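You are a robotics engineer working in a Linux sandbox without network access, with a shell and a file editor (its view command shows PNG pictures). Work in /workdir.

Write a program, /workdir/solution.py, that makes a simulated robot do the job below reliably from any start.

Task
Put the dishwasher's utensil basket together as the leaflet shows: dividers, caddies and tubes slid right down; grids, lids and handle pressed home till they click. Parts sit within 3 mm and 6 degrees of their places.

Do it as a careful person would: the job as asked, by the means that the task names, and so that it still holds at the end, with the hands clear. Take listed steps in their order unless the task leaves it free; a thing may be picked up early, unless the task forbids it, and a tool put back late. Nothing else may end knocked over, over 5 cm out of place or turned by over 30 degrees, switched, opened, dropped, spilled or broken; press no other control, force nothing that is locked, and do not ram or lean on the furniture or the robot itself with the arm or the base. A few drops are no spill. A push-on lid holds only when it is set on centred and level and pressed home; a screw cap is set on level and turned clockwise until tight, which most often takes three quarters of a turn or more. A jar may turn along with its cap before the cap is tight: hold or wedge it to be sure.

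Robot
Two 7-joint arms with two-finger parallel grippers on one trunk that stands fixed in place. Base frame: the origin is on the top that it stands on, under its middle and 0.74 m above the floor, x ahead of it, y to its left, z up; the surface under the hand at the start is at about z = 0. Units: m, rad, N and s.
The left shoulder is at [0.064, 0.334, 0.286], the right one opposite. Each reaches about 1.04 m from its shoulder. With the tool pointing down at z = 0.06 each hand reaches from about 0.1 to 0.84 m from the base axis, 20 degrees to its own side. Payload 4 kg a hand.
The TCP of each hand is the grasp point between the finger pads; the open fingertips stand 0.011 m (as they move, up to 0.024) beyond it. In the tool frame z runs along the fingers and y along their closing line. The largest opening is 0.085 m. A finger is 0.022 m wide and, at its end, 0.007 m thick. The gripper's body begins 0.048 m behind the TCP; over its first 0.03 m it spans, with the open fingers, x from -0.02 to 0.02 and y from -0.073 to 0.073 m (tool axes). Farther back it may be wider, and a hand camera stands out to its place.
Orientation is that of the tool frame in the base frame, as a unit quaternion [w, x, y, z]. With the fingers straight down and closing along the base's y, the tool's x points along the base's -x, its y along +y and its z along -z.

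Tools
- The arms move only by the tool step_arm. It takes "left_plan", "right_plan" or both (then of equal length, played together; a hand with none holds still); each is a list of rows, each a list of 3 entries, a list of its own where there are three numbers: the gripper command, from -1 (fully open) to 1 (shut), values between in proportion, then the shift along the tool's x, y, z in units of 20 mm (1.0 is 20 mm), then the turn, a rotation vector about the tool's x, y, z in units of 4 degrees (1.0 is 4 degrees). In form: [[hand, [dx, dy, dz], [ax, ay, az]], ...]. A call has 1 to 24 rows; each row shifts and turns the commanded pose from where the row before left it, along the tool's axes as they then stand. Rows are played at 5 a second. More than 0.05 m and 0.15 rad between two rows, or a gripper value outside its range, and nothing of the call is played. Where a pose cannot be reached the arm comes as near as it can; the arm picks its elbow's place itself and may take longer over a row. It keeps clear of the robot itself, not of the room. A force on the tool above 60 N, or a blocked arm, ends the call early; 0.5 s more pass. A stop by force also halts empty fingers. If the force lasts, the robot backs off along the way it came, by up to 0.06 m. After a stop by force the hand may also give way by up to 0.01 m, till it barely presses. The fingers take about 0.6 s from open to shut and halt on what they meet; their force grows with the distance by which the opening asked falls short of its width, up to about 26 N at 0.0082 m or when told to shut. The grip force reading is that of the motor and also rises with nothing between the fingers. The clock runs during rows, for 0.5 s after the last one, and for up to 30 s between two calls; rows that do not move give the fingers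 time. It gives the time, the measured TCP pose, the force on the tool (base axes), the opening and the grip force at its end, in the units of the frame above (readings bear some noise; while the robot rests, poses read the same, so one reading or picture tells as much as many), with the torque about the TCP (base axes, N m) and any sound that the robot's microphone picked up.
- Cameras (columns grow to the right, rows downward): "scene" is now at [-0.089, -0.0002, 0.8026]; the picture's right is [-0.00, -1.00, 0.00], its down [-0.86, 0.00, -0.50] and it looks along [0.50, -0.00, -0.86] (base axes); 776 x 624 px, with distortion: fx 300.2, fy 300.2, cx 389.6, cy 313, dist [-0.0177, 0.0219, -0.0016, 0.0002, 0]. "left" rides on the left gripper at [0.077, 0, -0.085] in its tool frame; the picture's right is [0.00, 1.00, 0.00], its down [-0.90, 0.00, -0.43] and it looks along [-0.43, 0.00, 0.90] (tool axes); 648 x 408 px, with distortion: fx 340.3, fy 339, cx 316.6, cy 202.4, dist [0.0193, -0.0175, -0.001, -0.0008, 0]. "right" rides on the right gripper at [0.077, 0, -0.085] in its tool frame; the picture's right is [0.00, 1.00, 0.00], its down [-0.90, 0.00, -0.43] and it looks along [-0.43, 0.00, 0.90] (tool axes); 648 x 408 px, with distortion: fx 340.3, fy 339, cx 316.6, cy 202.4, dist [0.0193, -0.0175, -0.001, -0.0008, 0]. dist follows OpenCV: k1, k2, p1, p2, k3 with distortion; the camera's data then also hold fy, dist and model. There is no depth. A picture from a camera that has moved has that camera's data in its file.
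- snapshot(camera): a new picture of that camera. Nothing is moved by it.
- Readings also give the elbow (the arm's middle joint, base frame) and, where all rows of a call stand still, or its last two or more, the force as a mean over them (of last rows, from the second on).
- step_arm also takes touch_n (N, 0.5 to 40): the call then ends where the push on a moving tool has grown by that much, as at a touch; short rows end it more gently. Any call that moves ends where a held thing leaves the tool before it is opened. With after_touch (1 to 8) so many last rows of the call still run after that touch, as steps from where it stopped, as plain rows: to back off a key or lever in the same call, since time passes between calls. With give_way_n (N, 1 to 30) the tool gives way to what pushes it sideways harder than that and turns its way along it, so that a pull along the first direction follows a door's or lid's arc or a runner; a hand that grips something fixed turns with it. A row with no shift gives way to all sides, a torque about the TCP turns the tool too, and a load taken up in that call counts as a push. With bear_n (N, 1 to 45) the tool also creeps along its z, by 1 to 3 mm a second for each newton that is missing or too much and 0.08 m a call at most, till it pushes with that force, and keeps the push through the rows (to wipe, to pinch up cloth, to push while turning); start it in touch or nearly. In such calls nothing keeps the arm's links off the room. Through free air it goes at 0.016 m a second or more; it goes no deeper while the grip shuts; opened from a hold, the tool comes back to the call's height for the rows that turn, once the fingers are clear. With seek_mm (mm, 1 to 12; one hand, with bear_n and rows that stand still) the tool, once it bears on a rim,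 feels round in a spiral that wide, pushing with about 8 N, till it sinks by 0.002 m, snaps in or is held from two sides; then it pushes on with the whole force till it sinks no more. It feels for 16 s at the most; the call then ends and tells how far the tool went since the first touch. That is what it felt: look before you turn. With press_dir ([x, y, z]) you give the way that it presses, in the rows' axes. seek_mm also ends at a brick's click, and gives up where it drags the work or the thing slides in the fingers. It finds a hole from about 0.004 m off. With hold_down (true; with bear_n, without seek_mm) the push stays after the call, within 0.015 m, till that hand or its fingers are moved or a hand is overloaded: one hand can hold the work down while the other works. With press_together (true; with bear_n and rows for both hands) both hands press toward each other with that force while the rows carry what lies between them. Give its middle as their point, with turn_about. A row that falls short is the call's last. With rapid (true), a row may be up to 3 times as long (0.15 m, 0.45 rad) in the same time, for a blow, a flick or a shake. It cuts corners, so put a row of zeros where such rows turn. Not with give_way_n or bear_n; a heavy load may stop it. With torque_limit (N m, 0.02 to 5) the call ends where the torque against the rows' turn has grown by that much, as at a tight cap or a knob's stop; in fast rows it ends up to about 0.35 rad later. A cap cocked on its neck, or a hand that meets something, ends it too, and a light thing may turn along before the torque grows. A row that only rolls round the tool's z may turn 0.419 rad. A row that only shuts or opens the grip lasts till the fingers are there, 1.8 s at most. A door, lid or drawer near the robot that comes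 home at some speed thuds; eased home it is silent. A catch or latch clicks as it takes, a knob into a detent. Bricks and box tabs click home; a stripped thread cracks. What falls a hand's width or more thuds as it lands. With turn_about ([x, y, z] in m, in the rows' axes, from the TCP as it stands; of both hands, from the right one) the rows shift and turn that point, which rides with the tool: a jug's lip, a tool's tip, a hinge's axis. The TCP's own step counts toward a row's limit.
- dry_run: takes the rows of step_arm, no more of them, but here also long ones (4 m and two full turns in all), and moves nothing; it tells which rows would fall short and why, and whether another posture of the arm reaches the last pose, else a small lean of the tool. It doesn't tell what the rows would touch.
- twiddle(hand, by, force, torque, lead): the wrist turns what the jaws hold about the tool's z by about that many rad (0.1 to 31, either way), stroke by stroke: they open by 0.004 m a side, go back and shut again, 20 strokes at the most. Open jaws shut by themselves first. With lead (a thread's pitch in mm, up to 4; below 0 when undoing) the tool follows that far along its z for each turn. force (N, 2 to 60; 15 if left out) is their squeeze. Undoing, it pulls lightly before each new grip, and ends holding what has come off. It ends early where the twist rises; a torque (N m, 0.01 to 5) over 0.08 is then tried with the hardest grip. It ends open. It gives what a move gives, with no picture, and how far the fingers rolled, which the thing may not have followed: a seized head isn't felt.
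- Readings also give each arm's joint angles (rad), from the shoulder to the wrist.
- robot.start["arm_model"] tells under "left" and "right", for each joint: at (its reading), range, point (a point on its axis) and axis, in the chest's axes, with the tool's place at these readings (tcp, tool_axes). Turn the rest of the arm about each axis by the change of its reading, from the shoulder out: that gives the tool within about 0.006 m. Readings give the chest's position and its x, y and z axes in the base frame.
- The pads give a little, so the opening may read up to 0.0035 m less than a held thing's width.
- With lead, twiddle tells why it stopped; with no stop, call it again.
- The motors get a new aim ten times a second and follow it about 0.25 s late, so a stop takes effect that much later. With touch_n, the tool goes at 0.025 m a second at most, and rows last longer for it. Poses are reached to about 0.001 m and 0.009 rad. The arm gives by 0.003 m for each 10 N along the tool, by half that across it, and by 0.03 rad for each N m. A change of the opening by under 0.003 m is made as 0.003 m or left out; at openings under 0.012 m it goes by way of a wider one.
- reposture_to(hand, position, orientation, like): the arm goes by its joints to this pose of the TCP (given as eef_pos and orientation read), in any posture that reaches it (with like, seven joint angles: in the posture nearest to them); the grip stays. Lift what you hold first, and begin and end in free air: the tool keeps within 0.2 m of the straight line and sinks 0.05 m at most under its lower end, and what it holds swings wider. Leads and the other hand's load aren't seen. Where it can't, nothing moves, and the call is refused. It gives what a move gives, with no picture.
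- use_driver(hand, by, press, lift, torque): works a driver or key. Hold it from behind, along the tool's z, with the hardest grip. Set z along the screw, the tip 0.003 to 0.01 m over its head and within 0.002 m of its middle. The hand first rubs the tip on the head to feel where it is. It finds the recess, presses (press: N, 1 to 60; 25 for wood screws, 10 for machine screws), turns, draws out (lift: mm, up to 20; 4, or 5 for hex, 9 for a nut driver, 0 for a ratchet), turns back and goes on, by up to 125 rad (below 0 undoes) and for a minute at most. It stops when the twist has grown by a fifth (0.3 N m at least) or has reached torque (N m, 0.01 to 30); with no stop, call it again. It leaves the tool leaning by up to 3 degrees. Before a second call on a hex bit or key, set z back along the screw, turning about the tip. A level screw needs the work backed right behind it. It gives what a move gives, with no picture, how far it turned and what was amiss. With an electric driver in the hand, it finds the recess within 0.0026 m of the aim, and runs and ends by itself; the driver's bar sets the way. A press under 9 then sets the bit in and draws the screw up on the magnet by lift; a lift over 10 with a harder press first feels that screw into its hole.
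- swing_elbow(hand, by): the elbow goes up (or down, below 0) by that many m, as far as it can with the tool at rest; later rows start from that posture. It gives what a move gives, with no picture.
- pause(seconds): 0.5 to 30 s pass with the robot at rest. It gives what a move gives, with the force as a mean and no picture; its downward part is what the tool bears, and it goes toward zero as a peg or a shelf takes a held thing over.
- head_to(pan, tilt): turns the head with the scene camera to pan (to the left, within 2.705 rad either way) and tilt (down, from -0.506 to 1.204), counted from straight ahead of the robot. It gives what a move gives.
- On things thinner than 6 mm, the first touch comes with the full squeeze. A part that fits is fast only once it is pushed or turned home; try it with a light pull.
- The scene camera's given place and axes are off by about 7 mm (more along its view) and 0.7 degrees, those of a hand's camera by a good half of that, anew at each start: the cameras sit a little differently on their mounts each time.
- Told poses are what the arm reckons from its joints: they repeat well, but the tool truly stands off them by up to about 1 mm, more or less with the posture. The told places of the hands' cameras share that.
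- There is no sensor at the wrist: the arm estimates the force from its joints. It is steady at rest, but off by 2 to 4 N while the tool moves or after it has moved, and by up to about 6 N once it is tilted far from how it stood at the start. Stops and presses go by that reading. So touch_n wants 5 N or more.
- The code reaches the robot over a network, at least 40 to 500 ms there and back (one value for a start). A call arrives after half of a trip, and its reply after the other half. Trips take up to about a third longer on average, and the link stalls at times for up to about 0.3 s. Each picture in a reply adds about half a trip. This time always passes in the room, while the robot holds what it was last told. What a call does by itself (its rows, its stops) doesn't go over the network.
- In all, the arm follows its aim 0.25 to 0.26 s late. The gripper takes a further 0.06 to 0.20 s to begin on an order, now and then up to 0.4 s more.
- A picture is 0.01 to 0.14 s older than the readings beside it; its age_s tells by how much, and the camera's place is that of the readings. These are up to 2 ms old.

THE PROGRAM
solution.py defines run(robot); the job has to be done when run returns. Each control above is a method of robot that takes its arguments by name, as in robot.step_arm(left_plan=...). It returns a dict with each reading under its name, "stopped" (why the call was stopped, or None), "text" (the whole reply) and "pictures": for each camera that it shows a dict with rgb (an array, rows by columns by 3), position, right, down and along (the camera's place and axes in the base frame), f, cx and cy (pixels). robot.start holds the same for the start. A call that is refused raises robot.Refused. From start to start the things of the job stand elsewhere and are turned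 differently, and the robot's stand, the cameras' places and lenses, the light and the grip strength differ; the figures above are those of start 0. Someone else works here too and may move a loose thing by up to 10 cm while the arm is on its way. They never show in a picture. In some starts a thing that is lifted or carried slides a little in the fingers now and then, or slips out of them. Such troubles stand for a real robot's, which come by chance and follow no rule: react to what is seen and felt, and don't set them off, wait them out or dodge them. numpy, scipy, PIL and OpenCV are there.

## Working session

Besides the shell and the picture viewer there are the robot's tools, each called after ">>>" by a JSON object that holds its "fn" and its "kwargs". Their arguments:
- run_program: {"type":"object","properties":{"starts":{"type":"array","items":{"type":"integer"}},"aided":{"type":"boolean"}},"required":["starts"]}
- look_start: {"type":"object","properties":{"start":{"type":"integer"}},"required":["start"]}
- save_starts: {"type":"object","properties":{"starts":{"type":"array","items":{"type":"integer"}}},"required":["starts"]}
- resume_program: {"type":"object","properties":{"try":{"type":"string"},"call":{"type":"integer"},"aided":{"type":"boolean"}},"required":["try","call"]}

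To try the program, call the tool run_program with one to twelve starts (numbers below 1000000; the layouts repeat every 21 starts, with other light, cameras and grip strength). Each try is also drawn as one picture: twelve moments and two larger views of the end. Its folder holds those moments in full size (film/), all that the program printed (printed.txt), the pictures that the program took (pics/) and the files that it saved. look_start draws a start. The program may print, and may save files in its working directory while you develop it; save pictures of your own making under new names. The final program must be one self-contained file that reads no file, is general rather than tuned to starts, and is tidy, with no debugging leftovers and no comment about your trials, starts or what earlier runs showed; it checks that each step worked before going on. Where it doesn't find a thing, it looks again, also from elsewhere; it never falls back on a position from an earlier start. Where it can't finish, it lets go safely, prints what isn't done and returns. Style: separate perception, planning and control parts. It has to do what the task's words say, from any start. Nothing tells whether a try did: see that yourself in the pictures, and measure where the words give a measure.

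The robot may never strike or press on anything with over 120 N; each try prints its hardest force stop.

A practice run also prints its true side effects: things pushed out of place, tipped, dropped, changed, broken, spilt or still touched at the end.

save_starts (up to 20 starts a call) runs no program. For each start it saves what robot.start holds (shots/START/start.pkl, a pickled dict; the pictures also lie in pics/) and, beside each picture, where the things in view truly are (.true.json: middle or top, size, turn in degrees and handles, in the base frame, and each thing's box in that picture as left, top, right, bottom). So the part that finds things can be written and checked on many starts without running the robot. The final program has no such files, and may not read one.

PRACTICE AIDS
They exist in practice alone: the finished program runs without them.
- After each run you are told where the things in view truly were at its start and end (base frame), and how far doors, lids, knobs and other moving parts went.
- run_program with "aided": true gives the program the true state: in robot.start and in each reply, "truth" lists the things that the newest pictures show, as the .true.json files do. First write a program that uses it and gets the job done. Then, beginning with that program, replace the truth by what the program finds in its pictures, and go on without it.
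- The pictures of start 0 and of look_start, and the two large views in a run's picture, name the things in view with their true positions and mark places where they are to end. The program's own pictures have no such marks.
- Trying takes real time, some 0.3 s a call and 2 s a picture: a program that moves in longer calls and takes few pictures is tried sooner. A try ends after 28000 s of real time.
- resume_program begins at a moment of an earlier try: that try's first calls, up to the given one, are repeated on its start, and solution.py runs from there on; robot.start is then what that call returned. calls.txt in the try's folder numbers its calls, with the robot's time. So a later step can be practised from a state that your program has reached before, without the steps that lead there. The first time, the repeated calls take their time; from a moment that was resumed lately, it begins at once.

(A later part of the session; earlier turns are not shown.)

>>> {"fn": "run_program", "kwargs": {"starts": [45,47,49,52,55,58], "aided": false}}

```text
start 45: the program ran to its end; ended at 1255 s after 670 calls; force stops 0; side effects: none; picture: runs/054_start45/film.png
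truly, at the start (base frame, m): utensil basket middle [0.427, 0.164, 0.05], turned -79.0 degrees; basket divider middle [0.388, 0.52, 0.052], turned -89.0 degrees; side caddy middle [0.29, 0.625, 0.035], turned -34.0 degrees; chopstick tube middle [0.456, -0.14, 0.044], turned -180.0 degrees; basket divider middle [0.389, 0.445, 0.052], turned -89.0 degrees; side caddy middle [0.224, 0.37, 0.039], turned 143.0 degrees; chopstick tube middle [0.456, -0.22, 0.044], turned -180.0 degrees; caddy lid middle [0.36, -0.18, 0.017], turned -90.0 degrees; fork grid middle [0.245, -0.102, 0.017], turned -90.0 degrees; spoon grid middle [0.245, -0.18, 0.017], turned -90.0 degrees; caddy lid middle [0.36, -0.258, 0.017], turned -90.0 degrees; fork grid middle [0.245, -0.258, 0.017], turned -90.0 degrees; spoon grid middle [0.37, -0.102, 0.017], turned -90.0 degrees; basket handle middle [0.391, 0.369, 0.082], turned -89.0 degrees; utensil basket leaflet middle [0.637, 0.152, 0.133], turned -92.0 degrees; grid tray middle [0.34, -0.18, 0.006], turned -90.0 degrees
truly, at the end (base frame, m): utensil basket middle [0.429, 0.149, 0.05], turned -80.0 degrees; basket divider middle [0.423, 0.201, 0.052], turned -80.0 degrees; side caddy middle [0.457, 0.021, 0.035], turned -80.0 degrees; chopstick tube middle [0.381, 0.088, 0.04], turned -170.0 degrees; basket divider middle [0.442, 0.098, 0.052], turned 101.0 degrees; side caddy middle [0.409, 0.278, 0.035], turned 100.0 degrees; chopstick tube middle [0.362, 0.19, 0.04], turned -170.0 degrees; caddy lid middle [0.457, 0.018, 0.075], turned 100.0 degrees; fork grid middle [0.447, 0.073, 0.105], turned -80.0 degrees; spoon grid middle [0.428, 0.175, 0.105], turned 100.0 degrees; caddy lid middle [0.408, 0.282, 0.075], turned -80.0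 degrees; fork grid middle [0.418, 0.226, 0.105], turned -80.0 degrees; spoon grid middle [0.437, 0.124, 0.105], turned 100.0 degrees; basket handle middle [0.433, 0.15, 0.082], turned -80.0 degrees; checked napkin middle [0.13, -0.519, 0.017], its own corners [[0.077, -0.516, 0.025], [0.139, -0.607, 0.003], [0.106, -0.561, 0.032], [0.07, -0.408, 0.003]], 19% lying open; divider tray middle [0.329, 0.444, 0.012], turned -89.0 degrees
The basket is put together.

start 47: the program ran to its end; ended at 1436 s after 644 calls; force stops 0; side effects: none; picture: runs/054_start47/film.png
truly, at the start (base frame, m): utensil basket middle [0.436, 0.136, 0.05], turned -82.0 degrees; basket divider middle [0.398, 0.47, 0.052], turned -93.0 degrees; side caddy middle [0.256, 0.45, 0.039], turned 50.0 degrees; chopstick tube middle [0.456, -0.19, 0.044], turned -180.0 degrees; basket divider middle [0.394, 0.395, 0.052], turned -93.0 degrees; side caddy middle [0.247, 0.364, 0.039], turned -85.0 degrees; chopstick tube middle [0.456, -0.27, 0.044], turned -180.0 degrees; caddy lid middle [0.36, -0.23, 0.017], turned -90.0 degrees; fork grid middle [0.143, -0.153, 0.013], turned 164.0 degrees; spoon grid middle [0.245, -0.23, 0.017], turned -90.0 degrees; caddy lid middle [0.36, -0.308, 0.017], turned -90.0 degrees; fork grid middle [0.245, -0.308, 0.017], turned -90.0 degrees; spoon grid middle [0.37, -0.152, 0.017], turned -90.0 degrees; basket handle middle [0.389, 0.319, 0.082], turned -93.0 degrees; utensil basket leaflet middle [0.612, 0.052, 0.133], turned -90.0 degrees; grid tray middle [0.34, -0.23, 0.006], turned -90.0 degrees
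truly, at the end (base frame, m): utensil basket middle [0.43, 0.094, 0.05], turned -83.0 degrees; basket divider middle [0.44, 0.042, 0.052], turned 97.0 degrees; side caddy middle [0.419, 0.224, 0.035], turned 96.0 degrees; chopstick tube middle [0.379, 0.036, 0.04], turned -173.0 degrees; basket divider middle [0.428, 0.146, 0.052], turned 97.0 degrees; side caddy middle [0.449, -0.035, 0.035], turned -83.0 degrees; chopstick tube middle [0.367, 0.139, 0.04], turned -173.0 degrees; caddy lid middle [0.45, -0.039, 0.075], turned 97.0 degrees; fork grid middle [0.425, 0.172, 0.105], turned 96.0 degrees; spoon grid middle [0.431, 0.12, 0.105], turned -83.0 degrees; caddy lid middle [0.418, 0.228, 0.075], turned -84.0 degrees; fork grid middle [0.443, 0.017, 0.105], turned 97.0 degrees; spoon grid middle [0.437, 0.069, 0.105], turned 97.0 degrees; basket handle middle [0.434, 0.094, 0.082], turned 97.0 degrees; checked napkin middle [0.13, -0.569, 0.017], its own corners [[0.077, -0.566, 0.025], [0.139, -0.657, 0.003], [0.106, -0.611, 0.032], [0.07, -0.458, 0.003]], 19% lying open; divider tray middle [0.334, 0.399, 0.012], turned -93.0 degrees
The basket is put together.

start 49: the program ran to its end; ended at 1255 s after 623 calls; force stops 0; side effects: none; picture: runs/054_start49/film.png
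truly, at the start (base frame, m): utensil basket middle [0.445, 0.104, 0.05], turned -91.0 degrees; basket divider middle [0.407, 0.522, 0.052], turned -95.0 degrees; side caddy middle [0.23, 0.541, 0.039], turned -154.0 degrees; chopstick tube middle [0.441, -0.202, 0.044], turned 172.0 degrees; basket divider middle [0.4, 0.447, 0.052], turned -95.0 degrees; side caddy middle [0.248, 0.378, 0.039], turned 16.0 degrees; chopstick tube middle [0.43, -0.281, 0.044], turned 172.0 degrees; caddy lid middle [0.341, -0.228, 0.017], turned -98.0 degrees; fork grid middle [0.253, -0.158, 0.017], turned 0.0 degrees; spoon grid middle [0.145, -0.208, 0.016], turned -96.0 degrees; caddy lid middle [0.33, -0.305, 0.017], turned -98.0 degrees; fork grid middle [0.216, -0.289, 0.017], turned -98.0 degrees; spoon grid middle [0.362, -0.152, 0.017], turned -98.0 degrees; basket handle middle [0.393, 0.371, 0.082], turned -95.0 degrees; utensil basket leaflet middle [0.631, 0.199, 0.133], turned -93.0 degrees; grid tray middle [0.321, -0.225, 0.006], turned -98.0 degrees
truly, at the end (base frame, m): utensil basket middle [0.445, 0.106, 0.05], turned -93.0 degrees; basket divider middle [0.451, 0.158, 0.052], turned 87.0 degrees; side caddy middle [0.442, -0.025, 0.035], turned -92.0 degrees; chopstick tube middle [0.385, 0.057, 0.04], turned 177.0 degrees; basket divider middle [0.446, 0.054, 0.052], turned 87.0 degrees; side caddy middle [0.455, 0.237, 0.035], turned 87.0 degrees; chopstick tube middle [0.39, 0.161, 0.04], turned 177.0 degrees; caddy lid middle [0.442, -0.028, 0.075], turned -92.0 degrees; fork grid middle [0.445, 0.028, 0.105], turned 87.0 degrees; spoon grid middle [0.45, 0.132, 0.105], turned 87.0 degrees; caddy lid middle [0.455, 0.24, 0.075], turned 87.0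 degrees; fork grid middle [0.452, 0.184, 0.105], turned 87.0 degrees; spoon grid middle [0.447, 0.08, 0.105], turned 87.0 degrees; basket handle middle [0.449, 0.106, 0.082], turned -93.0 degrees; checked napkin middle [0.13, -0.519, 0.017], its own corners [[0.077, -0.516, 0.025], [0.139, -0.607, 0.003], [0.106, -0.561, 0.032], [0.07, -0.408, 0.003]], 19% lying open; divider tray middle [0.34, 0.451, 0.012], turned -95.0 degrees
The basket is put together.

start 52: the program ran to its end; ended at 1252 s after 643 calls; force stops 0; side effects: none; picture: runs/054_start52/film.png
truly, at the start (base frame, m): utensil basket middle [0.457, 0.091, 0.05], turned 93.0 degrees; basket divider middle [0.392, 0.521, 0.052], turned -94.0 degrees; side caddy middle [0.259, 0.528, 0.039], turned 152.0 degrees; chopstick tube middle [0.456, -0.14, 0.044], turned -180.0 degrees; basket divider middle [0.387, 0.446, 0.052], turned -94.0 degrees; side caddy middle [0.27, 0.377, 0.039], turned -47.0 degrees; chopstick tube middle [0.456, -0.22, 0.044], turned -180.0 degrees; caddy lid middle [0.36, -0.18, 0.017], turned -90.0 degrees; fork grid middle [0.081, -0.12, 0.013], turned 11.0 degrees; spoon grid middle [0.245, -0.18, 0.017], turned -90.0 degrees; caddy lid middle [0.36, -0.258, 0.017], turned -90.0 degrees; fork grid middle [0.245, -0.258, 0.017], turned -90.0 degrees; spoon grid middle [0.37, -0.102, 0.017], turned -90.0 degrees; basket handle middle [0.382, 0.37, 0.082], turned -94.0 degrees; utensil basket leaflet middle [0.627, 0.167, 0.133], turned -90.0 degrees; grid tray middle [0.34, -0.18, 0.006], turned -90.0 degrees
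truly, at the end (base frame, m): utensil basket middle [0.436, 0.115, 0.05], turned 95.0 degrees; basket divider middle [0.437, 0.063, 0.052], turned 95.0 degrees; side caddy middle [0.422, 0.245, 0.035], turned 95.0 degrees; chopstick tube middle [0.498, 0.068, 0.04], turned 5.0 degrees; basket divider middle [0.428, 0.166, 0.052], turned 95.0 degrees; side caddy middle [0.443, -0.016, 0.035], turned -86.0 degrees; chopstick tube middle [0.49, 0.172, 0.04], turned 5.0 degrees; caddy lid middle [0.443, -0.019, 0.075], turned 94.0 degrees; fork grid middle [0.439, 0.037, 0.105], turned -85.0 degrees; spoon grid middle [0.43, 0.14, 0.105], turned 95.0 degrees; caddy lid middle [0.422, 0.248, 0.075], turned -85.0 degrees; fork grid middle [0.426, 0.192, 0.105], turned -85.0 degrees; spoon grid middle [0.434, 0.089, 0.105], turned 95.0 degrees; basket handle middle [0.432, 0.115, 0.082], turned -85.0 degrees; checked napkin middle [0.13, -0.519, 0.017], its own corners [[0.077, -0.516, 0.025], [0.139, -0.607, 0.003], [0.106, -0.561, 0.032], [0.07, -0.408, 0.003]], 19% lying open; divider tray middle [0.327, 0.45, 0.012], turned -94.0 degrees
The basket is put together.

start 55: the program ran to its end; ended at 1230 s after 649 calls; force stops 0; side effects: none; picture: runs/054_start55/film.png
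truly, at the start (base frame, m): utensil basket middle [0.431, 0.157, 0.05], turned -85.0 degrees; basket divider middle [0.413, 0.509, 0.052], turned -90.0 degrees; side caddy middle [0.182, 0.612, 0.035], turned 161.0 degrees; chopstick tube middle [0.457, -0.177, 0.044], turned 178.0 degrees; basket divider middle [0.414, 0.434, 0.052], turned -90.0 degrees; side caddy middle [0.229, 0.351, 0.039], turned 24.0 degrees; chopstick tube middle [0.454, -0.257, 0.044], turned 178.0 degrees; caddy lid middle [0.36, -0.214, 0.017], turned -92.0 degrees; fork grid middle [0.247, -0.132, 0.017], turned -92.0 degrees; spoon grid middle [0.178, -0.215, 0.017], turned 82.0 degrees; caddy lid middle [0.357, -0.292, 0.017], turned -92.0 degrees; fork grid middle [0.242, -0.288, 0.017], turned -92.0 degrees; spoon grid middle [0.372, -0.136, 0.017], turned -92.0 degrees; basket handle middle [0.414, 0.358, 0.082], turned -90.0 degrees; utensil basket leaflet middle [0.638, 0.158, 0.133], turned -88.0 degrees; grid tray middle [0.34, -0.213, 0.006], turned -92.0 degrees
truly, at the end (base frame, m): utensil basket middle [0.425, 0.143, 0.05], turned -84.0 degrees; basket divider middle [0.424, 0.195, 0.052], turned -84.0 degrees; side caddy middle [0.442, 0.013, 0.035], turned -84.0 degrees; chopstick tube middle [0.373, 0.086, 0.04], turned -174.0 degrees; basket divider middle [0.434, 0.091, 0.052], turned -84.0 degrees; side caddy middle [0.416, 0.273, 0.035], turned 95.0 degrees; chopstick tube middle [0.363, 0.189, 0.04], turned -174.0 degrees; caddy lid middle [0.442, 0.009, 0.075], turned -84.0 degrees; fork grid middle [0.436, 0.065, 0.105], turned 96.0 degrees; spoon grid middle [0.426, 0.169, 0.105], turned -84.0 degrees; caddy lid middle [0.416, 0.277, 0.075], turned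 -85.0 degrees; fork grid middle [0.421, 0.221, 0.105], turned -84.0 degrees; spoon grid middle [0.431, 0.117, 0.105], turned 96.0 degrees; basket handle middle [0.429, 0.143, 0.082], turned 96.0 degrees; checked napkin middle [0.13, -0.519, 0.017], its own corners [[0.077, -0.516, 0.025], [0.139, -0.607, 0.003], [0.106, -0.561, 0.032], [0.07, -0.408, 0.003]], 19% lying open; divider tray middle [0.354, 0.434, 0.012], turned -90.0 degrees
The basket is put together.

start 58: the program ran to its end; ended at 1761 s after 825 calls; force stops 0; side effects: none; picture: runs/054_start58/film.png
truly, at the start (base frame, m): utensil basket middle [0.427, 0.082, 0.05], turned -96.0 degrees; basket divider middle [0.416, 0.5, 0.052], turned -87.0 degrees; chopstick tube middle [0.456, -0.14, 0.044], turned -180.0 degrees; basket divider middle [0.42, 0.425, 0.052], turned -87.0 degrees; side caddy middle [0.315, 0.355, 0.039], turned -46.0 degrees; chopstick tube middle [0.456, -0.22, 0.044], turned -180.0 degrees; caddy lid middle [0.36, -0.18, 0.017], turned -90.0 degrees; fork grid middle [0.245, -0.102, 0.017], turned -90.0 degrees; spoon grid middle [0.172, -0.178, 0.016], turned -74.0 degrees; caddy lid middle [0.36, -0.258, 0.017], turned -90.0 degrees; fork grid middle [0.245, -0.258, 0.017], turned -90.0 degrees; spoon grid middle [0.37, -0.102, 0.017], turned -90.0 degrees; basket handle middle [0.424, 0.349, 0.082], turned -87.0 degrees; utensil basket leaflet middle [0.635, 0.057, 0.133], turned -91.0 degrees; grid tray middle [0.34, -0.18, 0.006], turned -90.0 degrees; divider tray middle [0.36, 0.422, 0.012], turned -87.0 degrees
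truly, at the end (base frame, m): utensil basket middle [0.422, 0.11, 0.05], turned -96.0 degrees; basket divider middle [0.431, 0.162, 0.052], turned 84.0 degrees; side caddy middle [0.412, -0.021, 0.035], turned -95.0 degrees; chopstick tube middle [0.359, 0.064, 0.04], turned 174.0 degrees; basket divider middle [0.42, 0.058, 0.052], turned 84.0 degrees; side caddy middle [0.439, 0.24, 0.035], turned 83.0 degrees; chopstick tube middle [0.37, 0.168, 0.04], turned 174.0 degrees; caddy lid middle [0.412, -0.024, 0.075], turned 85.0 degrees; fork grid middle [0.417, 0.032, 0.105], turned 84.0 degrees; spoon grid middle [0.428, 0.135, 0.105], turned -96.0 degrees; caddy lid middle [0.439, 0.243, 0.075], turned 83.0 degrees; fork grid middle [0.433, 0.187, 0.105], turned -96.0 degrees; spoon grid middle [0.423, 0.084, 0.105], turned -96.0 degrees; basket handle middle [0.425, 0.11, 0.082], turned -96.0 degrees; checked napkin middle [0.13, -0.519, 0.017], its own corners [[0.077, -0.516, 0.025], [0.139, -0.607, 0.003], [0.106, -0.561, 0.032], [0.07, -0.408, 0.003]], 19% lying open; divider tray middle [0.36, 0.422, 0.012], turned -87.0 degrees
The basket is put together.
```

```bash
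cd /workdir; cat > /tmp/e54.txt <<'EOF'
45 : utensil basket middle [0.429, 0.149, 0.05], turned -80.0 degrees; basket divider middle [0.423, 0.201, 0.052], turned -80.0 degrees; side caddy middle [0.457, 0.021, 0.035], turned -80.0 degrees; chopstick tube middle [0.381, 0.088, 0.04], turned -170.0 degrees; basket divider middle [0.442, 0.098, 0.052], turned 101.0 degrees; side caddy middle [0.409, 0.278, 0.035], turned 100.0 degrees; chopstick tube middle [0.362, 0.19, 0.04], turned -170.0 degrees; caddy lid middle [0.457, 0.018, 0.075], turned 100.0 degrees; fork grid middle [0.447, 0.073, 0.105], turned -80.0 degrees; spoon grid middle [0.428, 0.175, 0.105], turned 100.0 degrees; caddy lid middle [0.408, 0.282, 0.075], turned -80.0 degrees; fork grid middle [0.418, 0.226, 0.105], turned -80.0 degrees; spoon grid middle [0.437, 0.124, 0.105], turned 100.0 degrees; basket handle middle [0.433, 0.15, 0.082], turned -80.0 degrees
47 : utensil basket middle [0.43, 0.094, 0.05], turned -83.0 degrees; basket divider middle [0.44, 0.042, 0.052], turned 97.0 degrees; side caddy middle [0.419, 0.224, 0.035], turned 96.0 degrees; chopstick tube middle [0.379, 0.036, 0.04], turned -173.0 degrees; basket divider middle [0.428, 0.146, 0.052], turned 97.0 degrees; side caddy middle [0.449, -0.035, 0.035], turned -83.0 degrees; chopstick tube middle [0.367, 0.139, 0.04], turned -173.0 degrees; caddy lid middle [0.45, -0.039, 0.075], turned 97.0 degrees; fork grid middle [0.425, 0.172, 0.105], turned 96.0 degrees; spoon grid middle [0.431, 0.12, 0.105], turned -83.0 degrees; caddy lid middle [0.418, 0.228, 0.075], turned -84.0 degrees; fork grid middle [0.443, 0.017, 0.105], turned 97.0 degrees; spoon grid middle [0.437, 0.069, 0.105], turned 97.0 degrees; basket handle middle [0.434,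 0.094, 0.082], turned 97.0 degrees
49 : utensil basket middle [0.445, 0.106, 0.05], turned -93.0 degrees; basket divider middle [0.451, 0.158, 0.052], turned 87.0 degrees; side caddy middle [0.442, -0.025, 0.035], turned -92.0 degrees; chopstick tube middle [0.385, 0.057, 0.04], turned 177.0 degrees; basket divider middle [0.446, 0.054, 0.052], turned 87.0 degrees; side caddy middle [0.455, 0.237, 0.035], turned 87.0 degrees; chopstick tube middle [0.39, 0.161, 0.04], turned 177.0 degrees; caddy lid middle [0.442, -0.028, 0.075], turned -92.0 degrees; fork grid middle [0.445, 0.028, 0.105], turned 87.0 degrees; spoon grid middle [0.45, 0.132, 0.105], turned 87.0 degrees; caddy lid middle [0.455, 0.24, 0.075], turned 87.0 degrees; fork grid middle [0.452, 0.184, 0.105], turned 87.0 degrees; spoon grid middle [0.447, 0.08, 0.105], turned 87.0 degrees; basket handle middle [0.449, 0.106, 0.082], turned -93.0 degrees
52 : utensil basket middle [0.436, 0.115, 0.05], turned 95.0 degrees; basket divider middle [0.437, 0.063, 0.052], turned 95.0 degrees; side caddy middle [0.422, 0.245, 0.035], turned 95.0 degrees; chopstick tube middle [0.498, 0.068, 0.04], turned 5.0 degrees; basket divider middle [0.428, 0.166, 0.052], turned 95.0 degrees; side caddy middle [0.443, -0.016, 0.035], turned -86.0 degrees; chopstick tube middle [0.49, 0.172, 0.04], turned 5.0 degrees; caddy lid middle [0.443, -0.019, 0.075], turned 94.0 degrees; fork grid middle [0.439, 0.037, 0.105], turned -85.0 degrees; spoon grid middle [0.43, 0.14, 0.105], turned 95.0 degrees; caddy lid middle [0.422, 0.248, 0.075], turned -85.0 degrees; fork grid middle [0.426, 0.192, 0.105], turned -85.0 degrees; spoon grid middle [0.434, 0.089, 0.105], turned 95.0 degrees; basket handle middle [0.432, 0.115, 0.082], turned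 -85.0 degrees
55 : utensil basket middle [0.425, 0.143, 0.05], turned -84.0 degrees; basket divider middle [0.424, 0.195, 0.052], turned -84.0 degrees; side caddy middle [0.442, 0.013, 0.035], turned -84.0 degrees; chopstick tube middle [0.373, 0.086, 0.04], turned -174.0 degrees; basket divider middle [0.434, 0.091, 0.052], turned -84.0 degrees; side caddy middle [0.416, 0.273, 0.035], turned 95.0 degrees; chopstick tube middle [0.363, 0.189, 0.04], turned -174.0 degrees; caddy lid middle [0.442, 0.009, 0.075], turned -84.0 degrees; fork grid middle [0.436, 0.065, 0.105], turned 96.0 degrees; spoon grid middle [0.426, 0.169, 0.105], turned -84.0 degrees; caddy lid middle [0.416, 0.277, 0.075], turned -85.0 degrees; fork grid middle [0.421, 0.221, 0.105], turned -84.0 degrees; spoon grid middle [0.431, 0.117, 0.105], turned 96.0 degrees; basket handle middle [0.429, 0.143, 0.082], turned 96.0 degrees
58 : utensil basket middle [0.422, 0.11, 0.05], turned -96.0 degrees; basket divider middle [0.431, 0.162, 0.052], turned 84.0 degrees; side caddy middle [0.412, -0.021, 0.035], turned -95.0 degrees; chopstick tube middle [0.359, 0.064, 0.04], turned 174.0 degrees; basket divider middle [0.42, 0.058, 0.052], turned 84.0 degrees; side caddy middle [0.439, 0.24, 0.035], turned 83.0 degrees; chopstick tube middle [0.37, 0.168, 0.04], turned 174.0 degrees; caddy lid middle [0.412, -0.024, 0.075], turned 85.0 degrees; fork grid middle [0.417, 0.032, 0.105], turned 84.0 degrees; spoon grid middle [0.428, 0.135, 0.105], turned -96.0 degrees; caddy lid middle [0.439, 0.243, 0.075], turned 83.0 degrees; fork grid middle [0.433, 0.187, 0.105], turned -96.0 degrees; spoon grid middle [0.423, 0.084, 0.105], turned -96.0 degrees; basket handle middle [0.425, 0.11, 0.082], turned -96.0 degrees
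EOF
python3 dev/check.py < /tmp/e54.txt; for d in runs/053_start* runs/054_start*; do echo $d $(ls $d/pics/*.png | wc -l) pics $(grep -c snapshot $d/calls.txt) snaps $(grep -c reposture $d/calls.txt) rep $(grep -c step_arm $d/calls.txt) steps; done; ls runs/054_start58/pics | grep png | tr '\n' ' ' | cut -c1-600; cat dev/exp/log.py | head -80
```

```text
45 13 of 13 seats; worst 1.7 mm (side caddy), 1 deg
47 13 of 13 seats; worst 1.5 mm (side caddy), 1 deg
49 13 of 13 seats; worst 0.8 mm (caddy lid), 1 deg
52 13 of 13 seats; worst 1.6 mm (caddy lid), 1 deg
55 13 of 13 seats; worst 1.5 mm (caddy lid), 1 deg
58 13 of 13 seats; worst 0.9 mm (caddy lid), 1 deg
runs/053_start20 169 pics 166 snaps 129 rep 298 steps
runs/053_start39 158 pics 155 snaps 107 rep 260 steps
runs/053_start40 148 pics 145 snaps 120 rep 252 steps
runs/053_start42 151 pics 148 snaps 96 rep 263 steps
runs/053_start43 144 pics 141 snaps 111 rep 259 steps
runs/053_start44 150 pics 147 snaps 102 rep 246 steps
runs/054_start45 154 pics 151 snaps 102 rep 266 steps
runs/054_start47 146 pics 143 snaps 98 rep 260 steps
runs/054_start49 144 pics 141 snaps 100 rep 240 steps
runs/054_start52 144 pics 141 snaps 104 rep 257 steps
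runs/054_start55 144 pics 141 snaps 104 rep 262 steps
runs/054_start58 178 pics 175 snaps 160 rep 315 steps
000_left.png 000_right.png 000_scene.png 002_left.png 004_right.png 010_left.png 014_left.png 017_left.png 021_left.png 027_right.png 030_right.png 034_right.png 038_right.png 042_right.png 046_right.png 050_right.png 054_right.png 061_left.png 064_left.png 068_left.png 071_left.png 078_left.png 087_left.png 095_left.png 109_left.png 112_left.png 116_left.png 119_left.png 126_right.png 154_left.png 157_left.png 160_left.png 164_left.png 171_right.png 181_left.png 184_left.png 187_left.png 190_left.png 197_left.png 209_left.png 211_right.png 214_left.png 216_right.png 219_left.png 221_right.png
import pickle, time, traceback
SH = []; TRUTH = {}; STATE = dict(t=0.0, calls=0)
LOGF = None
NAMES = {'divider': 'basket divider', 'handle': 'basket handle', 'caddy lid': 'caddy lid', 'tube': 'chopstick tube', 'fork grid': 'fork grid', 'spoon grid': 'spoon grid', 'caddy': 'side caddy', 'basket': 'utensil basket'}
def tw(a, b):
    t = twist_between(a, b); return np.round(np.r_[t[:3] / MM, t[3:] / DEG], 1)
def note(*a):
    global LOGF
    if LOGF is None: LOGF = open('log.txt', 'w')
    print(f"{STATE['t']:6.1f} c{STATE['calls']} p{len(SH) - 1}", *a, file=LOGF, flush=True)
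def note_reply(arm, control, arguments, reply):
    STATE['t'] = reply.get('time_s', STATE['t']); STATE['calls'] += 1
    if reply.get('heard') and reply['heard'] != 'snap': note('   heard', reply['heard'])
    s = reply['stopped']
    if s and 'changed by as much as was asked' not in s: note('   stopped', control, s[:160], arm.read('ft_force'))
    elif not s and hasattr(arm, 'aim'):
        d, a = gap_between(arm.aim, arm.pose)
        if (d > 3 * MM or a > 1.5 * DEG) and abs(arm.read('ft_force')[2]) < 6: note('   short', arm.name, control, tw(arm.aim, arm.pose), np.round(arm.joints, 2), reply['text'][:0])
def note_picture(arm, reply, view):
    STATE['calls'] += 1
    d = dict(reply['pictures'][arm.name]); d['rgb'] = cv2.imencode('.png', d['rgb'])[1]
    d.update(cam=arm.name, truth=reply.get('truth'), tool=view.tool, opening=arm.opening, mount=arm.mount, held=arm.held if arm.load else None, seats=[(s.part is not None) for s in STATE['job'].world.seats] if 'job' in STATE else [], load=arm.load and arm.load.shape.name,
             joints={k: arm.readings[k + '_joint angles'] for k in ('left', 'right')}, openings={k: arm.readings[k + '_opening'] for k in ('left', 'right')},
             world=[(b.shape.name, b.pose) for b in STATE['job'].world.things] if 'job' in STATE else [], t=STATE['t'])
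    if getattr(arm, 'casts', None): d['cast'] = np.median(arm.casts, axis=0)
    SH.append(d)
    if reply.get('truth'): STATE['truth'] = reply['truth']
def off_truth(body):
    c = [t for t in STATE.get('truth', []) if t['name'] == NAMES.get(body.shape.name)]
    if not c: return ''
    t = min(c, key=lambda t: np.linalg.norm(t['centre'] - body.middle))
    y = wrap(heading(body.pose) - t['yaw'] * DEG) / DEG
    if body.shape.name not in ('basket', 'caddy', 'tube'): y = (y + 90) % 180 - 90
    return f"truth{np.round(np.r_[(body.middle - t['centre']) / MM, y], 1).tolist()} tilt {t['tilt']}"
def note_world(world):
    note('world', ' '.join(f"{b.shape.name}({b.middle[0]/MM:.0f},{b.middle[1]/MM:.0f},{b.middle[2]/MM:.0f}|{heading(b.pose)/DEG:.0f})" for b in world.things))
def note_pick(pick):
    note('==', pick.part.shape.name, pick.arm.name, 'from', np.round(pick.part.middle, 3), 'seat' if pick.grip.seating else f'PINCH{pick.grip.width / MM:.0f}', 'lean', round(np.degrees(np.arccos(min(1, -(pick.part.pose @ pick.grip.pose)[2, 2])))), 'cost', round(pick.cost, 1))
def note_placing(p):
    note('  ->', 'LAY' if not p else 'seat' if p.seat else 'HANDOVER' if p.taking else 'STOPOVER', p and np.round(p.goal[:3, 3], 3), p and round(heading(p.goal) / DEG), p and round(p.cost, 1))
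def note_room(space, arm, joints, obstacles):
    if joints is None: return note('  room: no ik')
    solids = arm_solids(arm, joints, arm.opening)
    gap = min(s.gap(o) - o.margin for s in solids for o in obstacles)
    if gap < -2.5 * MM: note('  room', round(gap / MM, 1), arm.load and arm.load.shape.name)
def note_route(arm, route):
    if not route or len(route) > 1: note('  route', arm.name, route and len(route))
def run(robot):
    np.set_printoptions(suppress=True, linewidth=200)
    t0 = time.process_time()
    try:
        STATE['job'] = Job(robot); experiment(STATE['job'])
    except Exception:
        note(traceback.format_exc()); print(traceback.format_exc()[-400:])
    finally:
        note('cpu', round(time.process_time() - t0))
        pickle.dump(dict(shots=SH, model=robot.start['arm_model']), open('shots.pkl', 'wb'))
def experiment(job): job.run()
```

View /workdir/runs/054_start58/film.png

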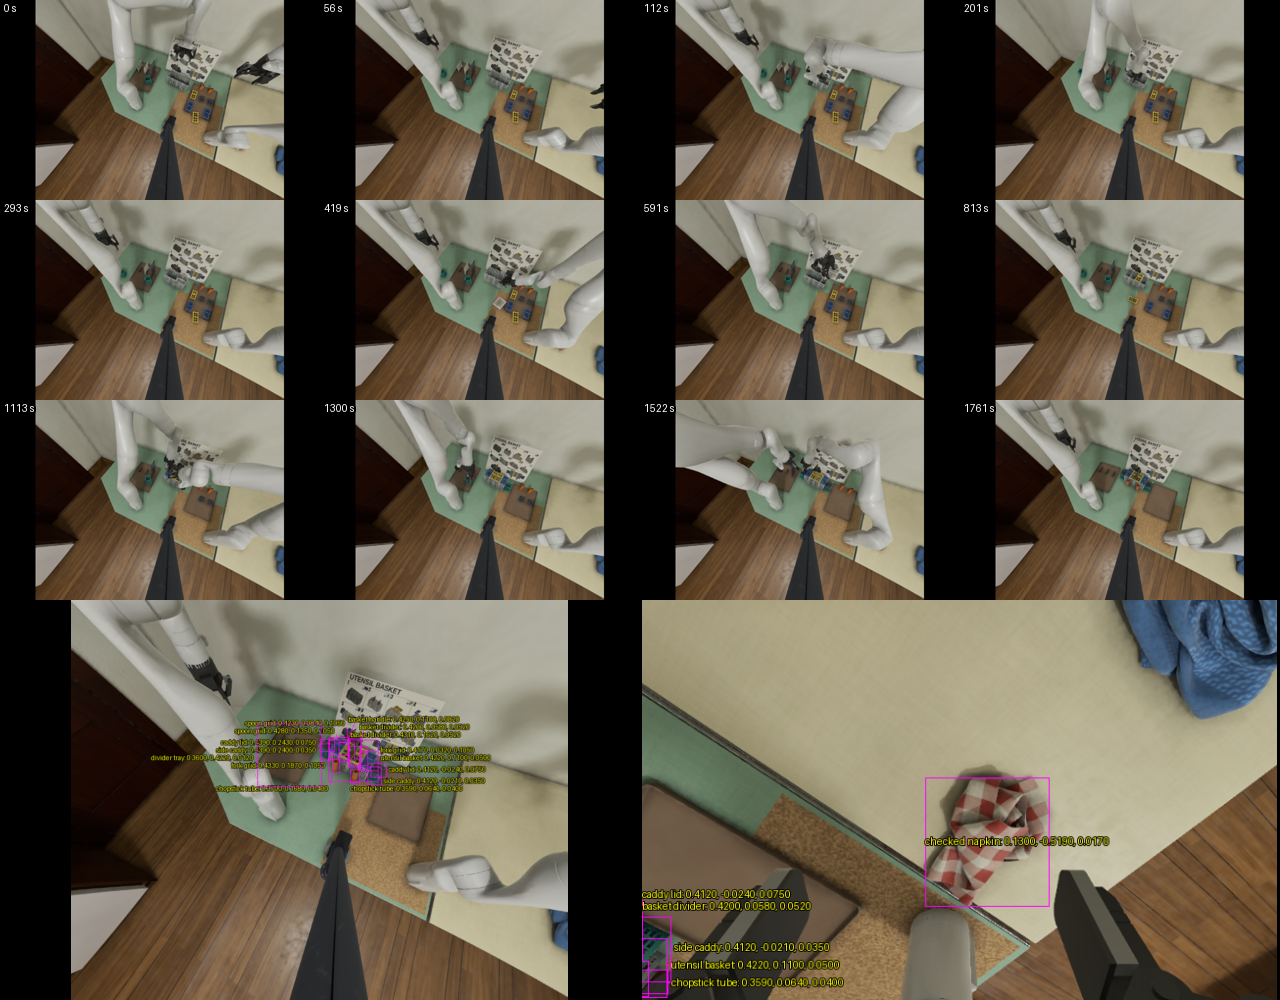

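```bash
cd /workdir; cat > dev/sheet.py <<'EOF'
import sys,glob,os,cv2,numpy as np
d,lo,hi=sys.argv[1],int(sys.argv[2]),int(sys.argv[3]); w=int(sys.argv[4]) if len(sys.argv)>4 else 216; out=sys.argv[5] if len(sys.argv)>5 else '/tmp/o.png'
T={int(l.split()[0]):l.split()[1] for l in open(f'/workdir/runs/{d}/calls.txt')}
fs=[f for f in sorted(glob.glob(f'/workdir/runs/{d}/pics/*.png')) if lo<=int(os.path.basename(f)[:3])<=hi and 'scene' not in f]
h=w*408//648; ims=[]
for f in fs:
    im=cv2.resize(cv2.imread(f)[::-1,::-1],(w,h),interpolation=cv2.INTER_AREA); b=os.path.basename(f); n=int(b[:3])
    for c,t in (((0,0,0),3),((255,255,255),1)): cv2.putText(im,f'{n}{b[4]} {T.get(n,"0")}',(2,12),0,0.4,c,t)
    ims.append(im)
c=1728//w
while len(ims)%c: ims.append(ims[0]*0)
cv2.imwrite(out,np.vstack([np.hstack(ims[i:i+c]) for i in range(0,len(ims),c)]))
EOF
python3 - <<'EOF'
import glob,os
for d in sorted(glob.glob('/workdir/runs/05[34]_start*')):
    L=[l.split() for l in open(d+'/calls.txt')]
    P={int(os.path.basename(f)[:3]):os.path.basename(f)[4] for f in glob.glob(d+'/pics/*.png')}
    s=''
    for l in L:
        s+={'pause':'','step_arm':'.','reposture_to':'-'}.get(l[3], P.get(int(l[0]),'?').upper())
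    print(os.path.basename(d)); print(s)
EOF
python3 dev/sheet.py 054_start58 60 290 288
```

```text
053_start20
LR--?-?-L-?--?-?-?-?-?-?-?-?---?-?-?-R.--.?.....---?L.??.L?.??......?L-.--.?.....----??.LR.??......??-.-.?.....-.--??.??.L?.??...........?R--.---.?.......--?-?-?-?.--.?.......-?-?-?-?--.-.?......---L-?-?-?---.?......---?-?-?-?--.-.?.-L-.....-.R.....--.-.L.....-.-L?.?R.?R..........??-.-.?.....--??.LR.LR...........??-.-.?.....--??.LR..........??-.--.?.....---?L.??.??.??.....??-..--.?.....-.?......-.?.....---R?.R?.?L.....??.-.-.?.....-.--??.??.??..........LR--..-.?.....--R?.??..............L?-..-.?.....--??.R?.??.??.....??-..-.?.....--??.R?.??.??.....RL.--.-?.....-.-??.R?.??...........??--
053_start39
LR--?-?-L-?--?-?-?-?-?-?-R-?---R-?-?-?.--.L.....---??.??.??......LR-.-.R.....--??.??.??.L?......LR-.-.R.....-.---??.?L.R?............??--.-.R.....---??.??.?R............??--.-.?.....---??.??.??...........??-.-.?.....-.---?R.??..........??--.--.?.-?.-?-?-?-R.-.?.....----??.??.?L.....L?---..--.L.....--.?......-.?.....---?L.??.??.....??.--.-.?.....-.--??.??.?L.?L.??...........?R.-.--.?.....-.---??.??.?R.??.??.?R..........??.--.-.?.....-.-??.??.??.....??-..-.?.....--??.??.??.??.....RL.--.-?.....-.-R?.??.??...........??--
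053_start40
LR--?-?-L-?--?-?-?-?-?-?-R-?---R-?-?-?.---.?.....---L?.??.??......??-.--.?.....---??.??.??......??-.-.R.....-.---??.?L.R?...........??---.-.R.....-----??.??.?L............??--.-.?.-R--?-L-?-?---.?.....---??.?R.?L...........??-.-.?.....-.--RL.RL.??.........L?--.----.?.....------R?.R?.??.....R?--..--.L.....-.?......-.?.....---??.??.??.....??.--.-.?.....-.---??.LR...........??---..-.?.....----??.??.??.............RL---..-.R.....--??.L?.L?.....??-..-.?.....--??.R?.??.??.??.....??.--.-?.....-.-??.??.??...........??--
053_start42
LR--?-?-L-?--?-?-?-?-?-R-?-?---?-?-?-R.-.?......?..--.?.....---??.??.?L......??-.-.?.....---??.??.R?.?L......??-.-.?.....-.----??.??.LR.??..........??-.-.?.....-.-?R.??.??..........?L-.-.?.....-.--??.??.??..........??-.--.?.....-.-??.?R.??..........??-.--.?.....---.--??.??.??.....?L.-.--.?.....--.?......-.R.....-.-??.RL.??.L?.??.....??.--.-.?.....-.--?L.?L.?L..........??--..-.?.....---??.RL.RL.............?R--..-.?.....--??.??.RL.....??-..-.?.....--??.??.??.....??.--.-?.?.....-.-??.??.?R...........??--
053_start43
LR--?-?-?-L--L-?-R-R-?-?-?-R--R-?-?-?.---.?.....---??.?L.??......??-.-.?.....--??.??.??......??-.-.L.....-.----??.??.??...........?R-.-.R......--.-?-?-?-R---.?.--.?.....---R?.??.??..........??-.-.?.....-.---LR.??.??...........??-.-.?.....-.--?R.??.??..........??--.--.?.....-----??.R?.??.....R?.--.--.?.....-.?.....-.-.?.....-.--??.??.??.....??.-.-.?.....-.---??.??...........??---..-.?.....---??.??.............??--..-.?.....--??.??.??.....??-..-.R.....--?R.??.??.??.....??.--.-?.....-.-??.??.??...........??--
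053_start44
LR--?-?-?-L--L-?-R-R-?-?-?-R---?-R-?-?.--.?.....---L?.??.??..-.-L-?-L-?.-.........-?-?-L-L.--.?.....---L?.??.L?.??......??-.-.L.....-.---R?.??.??...........??--.-.?.....-.-L?.??.??...........??-.-.?.....-.--LR.??.??...........R?-.--.?.....-.-L?.L?.??.??..........??-.--.?.....---??.?L.??.....?L.--.--.?.....-.---??.??.??.??.....??---..-.?.....----?R.?R.?R..........L?--..-.?.....--?R.?R.?R............??-..-.?.....--??.L?.L?.....??-..-.?.....--?R.??.??.....?R.-.-?.....-.-??.??.?R...........??--
054_start45
LR--?-?-L-L--L-?-R-R-?-?-?-R---?-R-?-?.-.L......?..--.?.....---??.??.??......??-.--.?.....---??.??.??......??-.-.R.....-.--??.??.R?...........??--.-.R.....---??.??.?R............??---.-.?.....----??.??.??...........??--.-.?.....-.---RL.??.??.........?L--.--.?.....---LR.LR.??.....LR--..---.?.....-.L......-.L.....---LR.??.??.??.....??.--.-.?.....-.--R?.R?.R?...........R?--..-.?.....--??.??.??..............??-..--.?.....--RL.RL.RL.??.....??-..-.?.....--??.??.??.....?R.--.-?.....-.-?R.??.??.??.??.??.R?............??--
054_start47
LR--?-?-L-?--?-?-?-?-?-?-?-?---?-?-?-R.-.?......?..---.?.....--??.??.??......??-.--.L.....---??.?L.??......??-.-.?.....-.-??.??.?L.??...........?R--.-.?.....-.--L?.??.??..........L?--.-.?.....---R?.R?.??.??..........??--.-.?.....----LR.LR.??..........??-.-.?.....--.---?L.?L.??.....??.-.--.?.....--.?......-.R.....-.--??.??.??.....??.--.-.?.....-.--??.?L.?L...........?L---..-.?.....--??.??.??.............??-..-.?.....--??.RL.??.....??-..-.?.....--??.R?.??.....??.--.-?.....-.-??.??.??...........RL--
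054_start49
LR--?-?-L-?--?-?-?-?-?-?-R-?---R-?-?-?.--.L.....---??.??.??.??......?L-.-.?.....--??.?L.??.??......??-.-.R.....-.--R?.??.??.??............RL--.-.?.....--??.??...........??-.-.?.....----RL.??.??..........??-.--.?.--.L.....-.--??.??.?R..........??--.---.?.....----??.??.??.....LR--..---.L.....------R?.??.??.....??.-.-.?.....-.---??.??.??..........??---..-.R.....--??.L?.L?.............??-..-.?.....--??.??.??.....??-..-.?.....--??.??.??.....RL.--.-?.?.....-.-??.??.RL...........??--
054_start52
LR--?-?-?-L--L-?-R-R-?-?-?-R---?-R-?-?.-.L......?..--.?.....---L?.??.??......LR-.--.?.....--??.??......??-.-.?.....-.--??.??...........??---.-.L.....---??.??.??............??--.-.?.....-.--??.??.?R.........??-.-.?.....-.-R?.R?.??...........R?-.-.?.....--.--??.??.??.....??--..--.?.....----?L.?L.??.??.....??.-.--.?.....-.----R?.R?.R?...........??--..-.?.....--L?.L?.............??-..-.?.....--??.L?.L?.....??.--.-.?.....-.-??.??.??.....??-..-L-?-?-L.-..........-L-?-?-?.-?.....--??.?L.L?...........??--
054_start55
LR--?-?-?-L--L-?-R-R-?-?-?-R---?-R-?-?.-.L......?..---.?.....---L?.??.??......LR-.--.?.....---??.??.??......??-.-.?.....-.---??.?L.??...........??---.-.?.....--??.??.??.??............??--.-.L.....----??.??.??............??-.-.?.....-.--??.??.??.........??--.--.?.....------?L.??.??.??.??.....??.-.-.?.....-.?.....-.-.?.....-.--?L.??.?R.....?R.--.-.?.....-.--??.??...........??---..-.?.....---??.RL.RL..............??--..-.?.....--RL.R?.??.....??-..-.?.....--?R.??.?R.....L?.--.-?.....-.-?R.??...........?R--
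054_start58
LR--?-?-L-L--L-?-R-R-?-?-?-R---?-R-?-?.-.L......?..--.?.....--.-L-?-?-?-.-.?.....-.-----------.---R-?-?-?---.?.....--?-?-?-?.--.?.....--.-??.L?.??.??......??-.-.L.......-.?-?-R-.?.....---??.??........?R-.-.?.....----??.??.??.??...........??---.-.?.?.....-.?.....--.-.?.....-.-?-?-?-?-.--.?.-?-.....----L?.??.L?............?R---.-.?.....----?R.L?.L?..........RL-.-.?.....-.--??.L?..........??--.--.?.-.?.......-?-L-?-?.-.?.....----R?.??.??.....??--..--.L.....----??.??.??.....LR.--.-.?.....-.--L?.??.??.??...........LR--..-.?.....--??.L?.............??-..-.?.....--??.??.??.....??-..-.?.....--??.??.??.?R.....L?.--.-?.....-.-??.??.?R.?R...........??--
```

View /tmp/o.png

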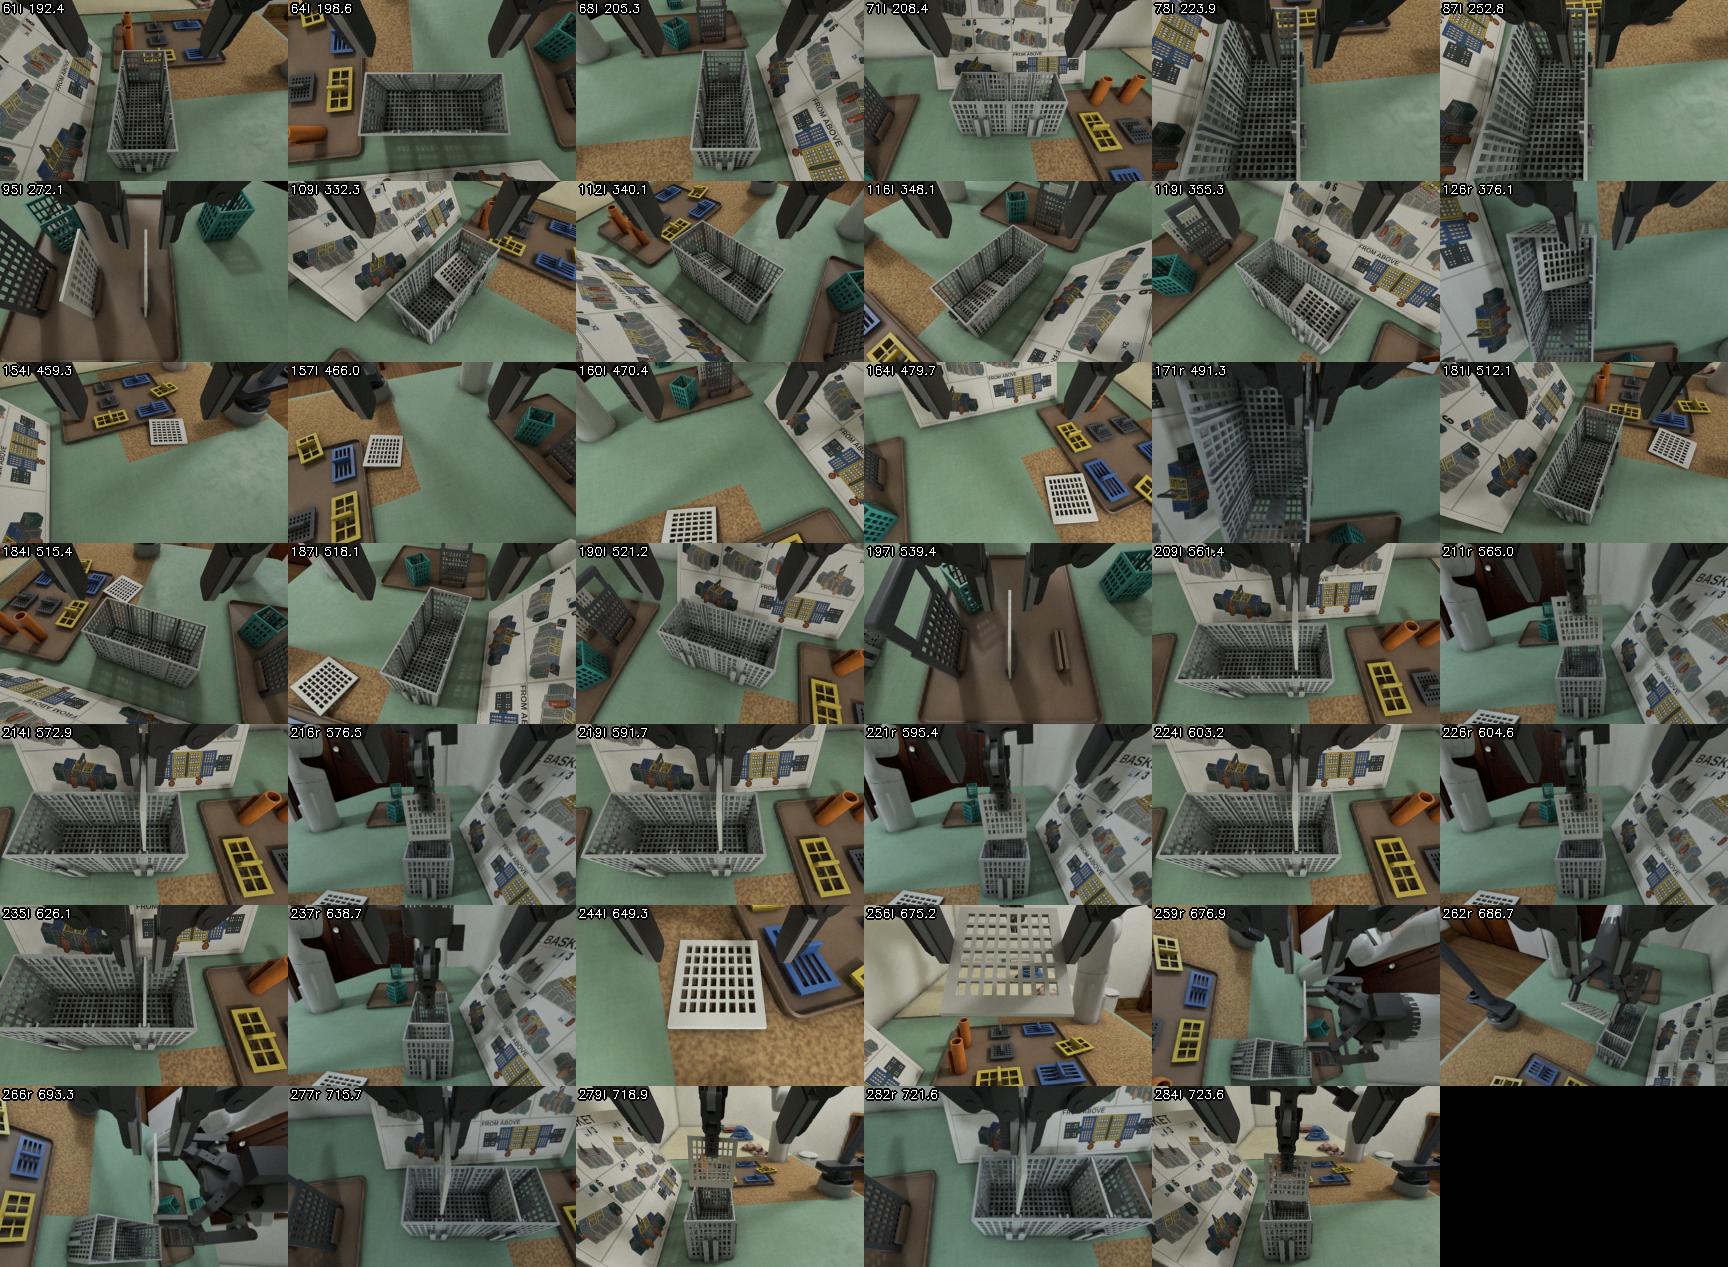

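```bash
cd /workdir; cat > dev/odd.py <<'EOF'
import sys,glob,os,re,cv2,numpy as np
W=246;H=W*408//648;C=7
def rows(d,skip=0):
    L=[l.split() for l in open(f'/workdir/runs/{d}/calls.txt') if l.split()[3]!='pause']
    s=''.join({'step_arm':'.','reposture_to':'-','snapshot':'P'}[l[3]] for l in L)
    fs=sorted((f for f in glob.glob(f'/workdir/runs/{d}/pics/*.png') if not os.path.basename(f).startswith('000')),key=lambda f:int(os.path.basename(f).split('_')[0]))
    ts=[l[1] for l in L if l[3]=='snapshot']; assert len(fs)==len(ts)
    out=[]
    for m in list(re.finditer(r'(-+P){3,}',s))[1+skip:]:
        k=s[:m.start()].count('P'); n=m.group().count('P'); print(d,'look-around at',ts[k],'s',n,'pictures')
        row=[]
        for j in range(k-2,k-2+C):
            im=cv2.resize(cv2.imread(fs[j])[::-1,::-1],(W,H),interpolation=cv2.INTER_AREA)
            for c,t in (((0,0,0),3),((255,255,255),1)): cv2.putText(im,f'{d[9:]} {ts[j]}s {os.path.basename(fs[j])[:5]}',(2,12),0,0.4,c,t)
            row.append(im)
        out.append(np.hstack(row))
    return out
cv2.imwrite(sys.argv[1],np.vstack([r for d in sys.argv[2:] for r in rows(d.split(':')[0],int((d.split(':')+['0'])[1]))]))
EOF
python3 dev/odd.py /tmp/a.png 053_start20 053_start39 053_start40 053_start42 053_start43; python3 dev/odd.py /tmp/b.png 053_start44 054_start45 054_start47 054_start49 054_start52 054_start55 054_start58
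```

```text
053_start20 look-around at 492.3 s 4 pictures
053_start20 look-around at 553.5 s 4 pictures
053_start20 look-around at 637.7 s 4 pictures
053_start20 look-around at 721.6 s 4 pictures
053_start39 look-around at 737.3 s 4 pictures
053_start40 look-around at 535.5 s 5 pictures
053_start43 look-around at 419.7 s 4 pictures
053_start44 look-around at 233.7 s 4 pictures
053_start44 look-around at 280.2 s 4 pictures
054_start52 look-around at 1103.2 s 4 pictures
054_start52 look-around at 1161.4 s 4 pictures
054_start58 look-around at 252.8 s 4 pictures
054_start58 look-around at 376.1 s 4 pictures
054_start58 look-around at 448.1 s 4 pictures
054_start58 look-around at 852.9 s 4 pictures
054_start58 look-around at 1180.8 s 4 pictures
```

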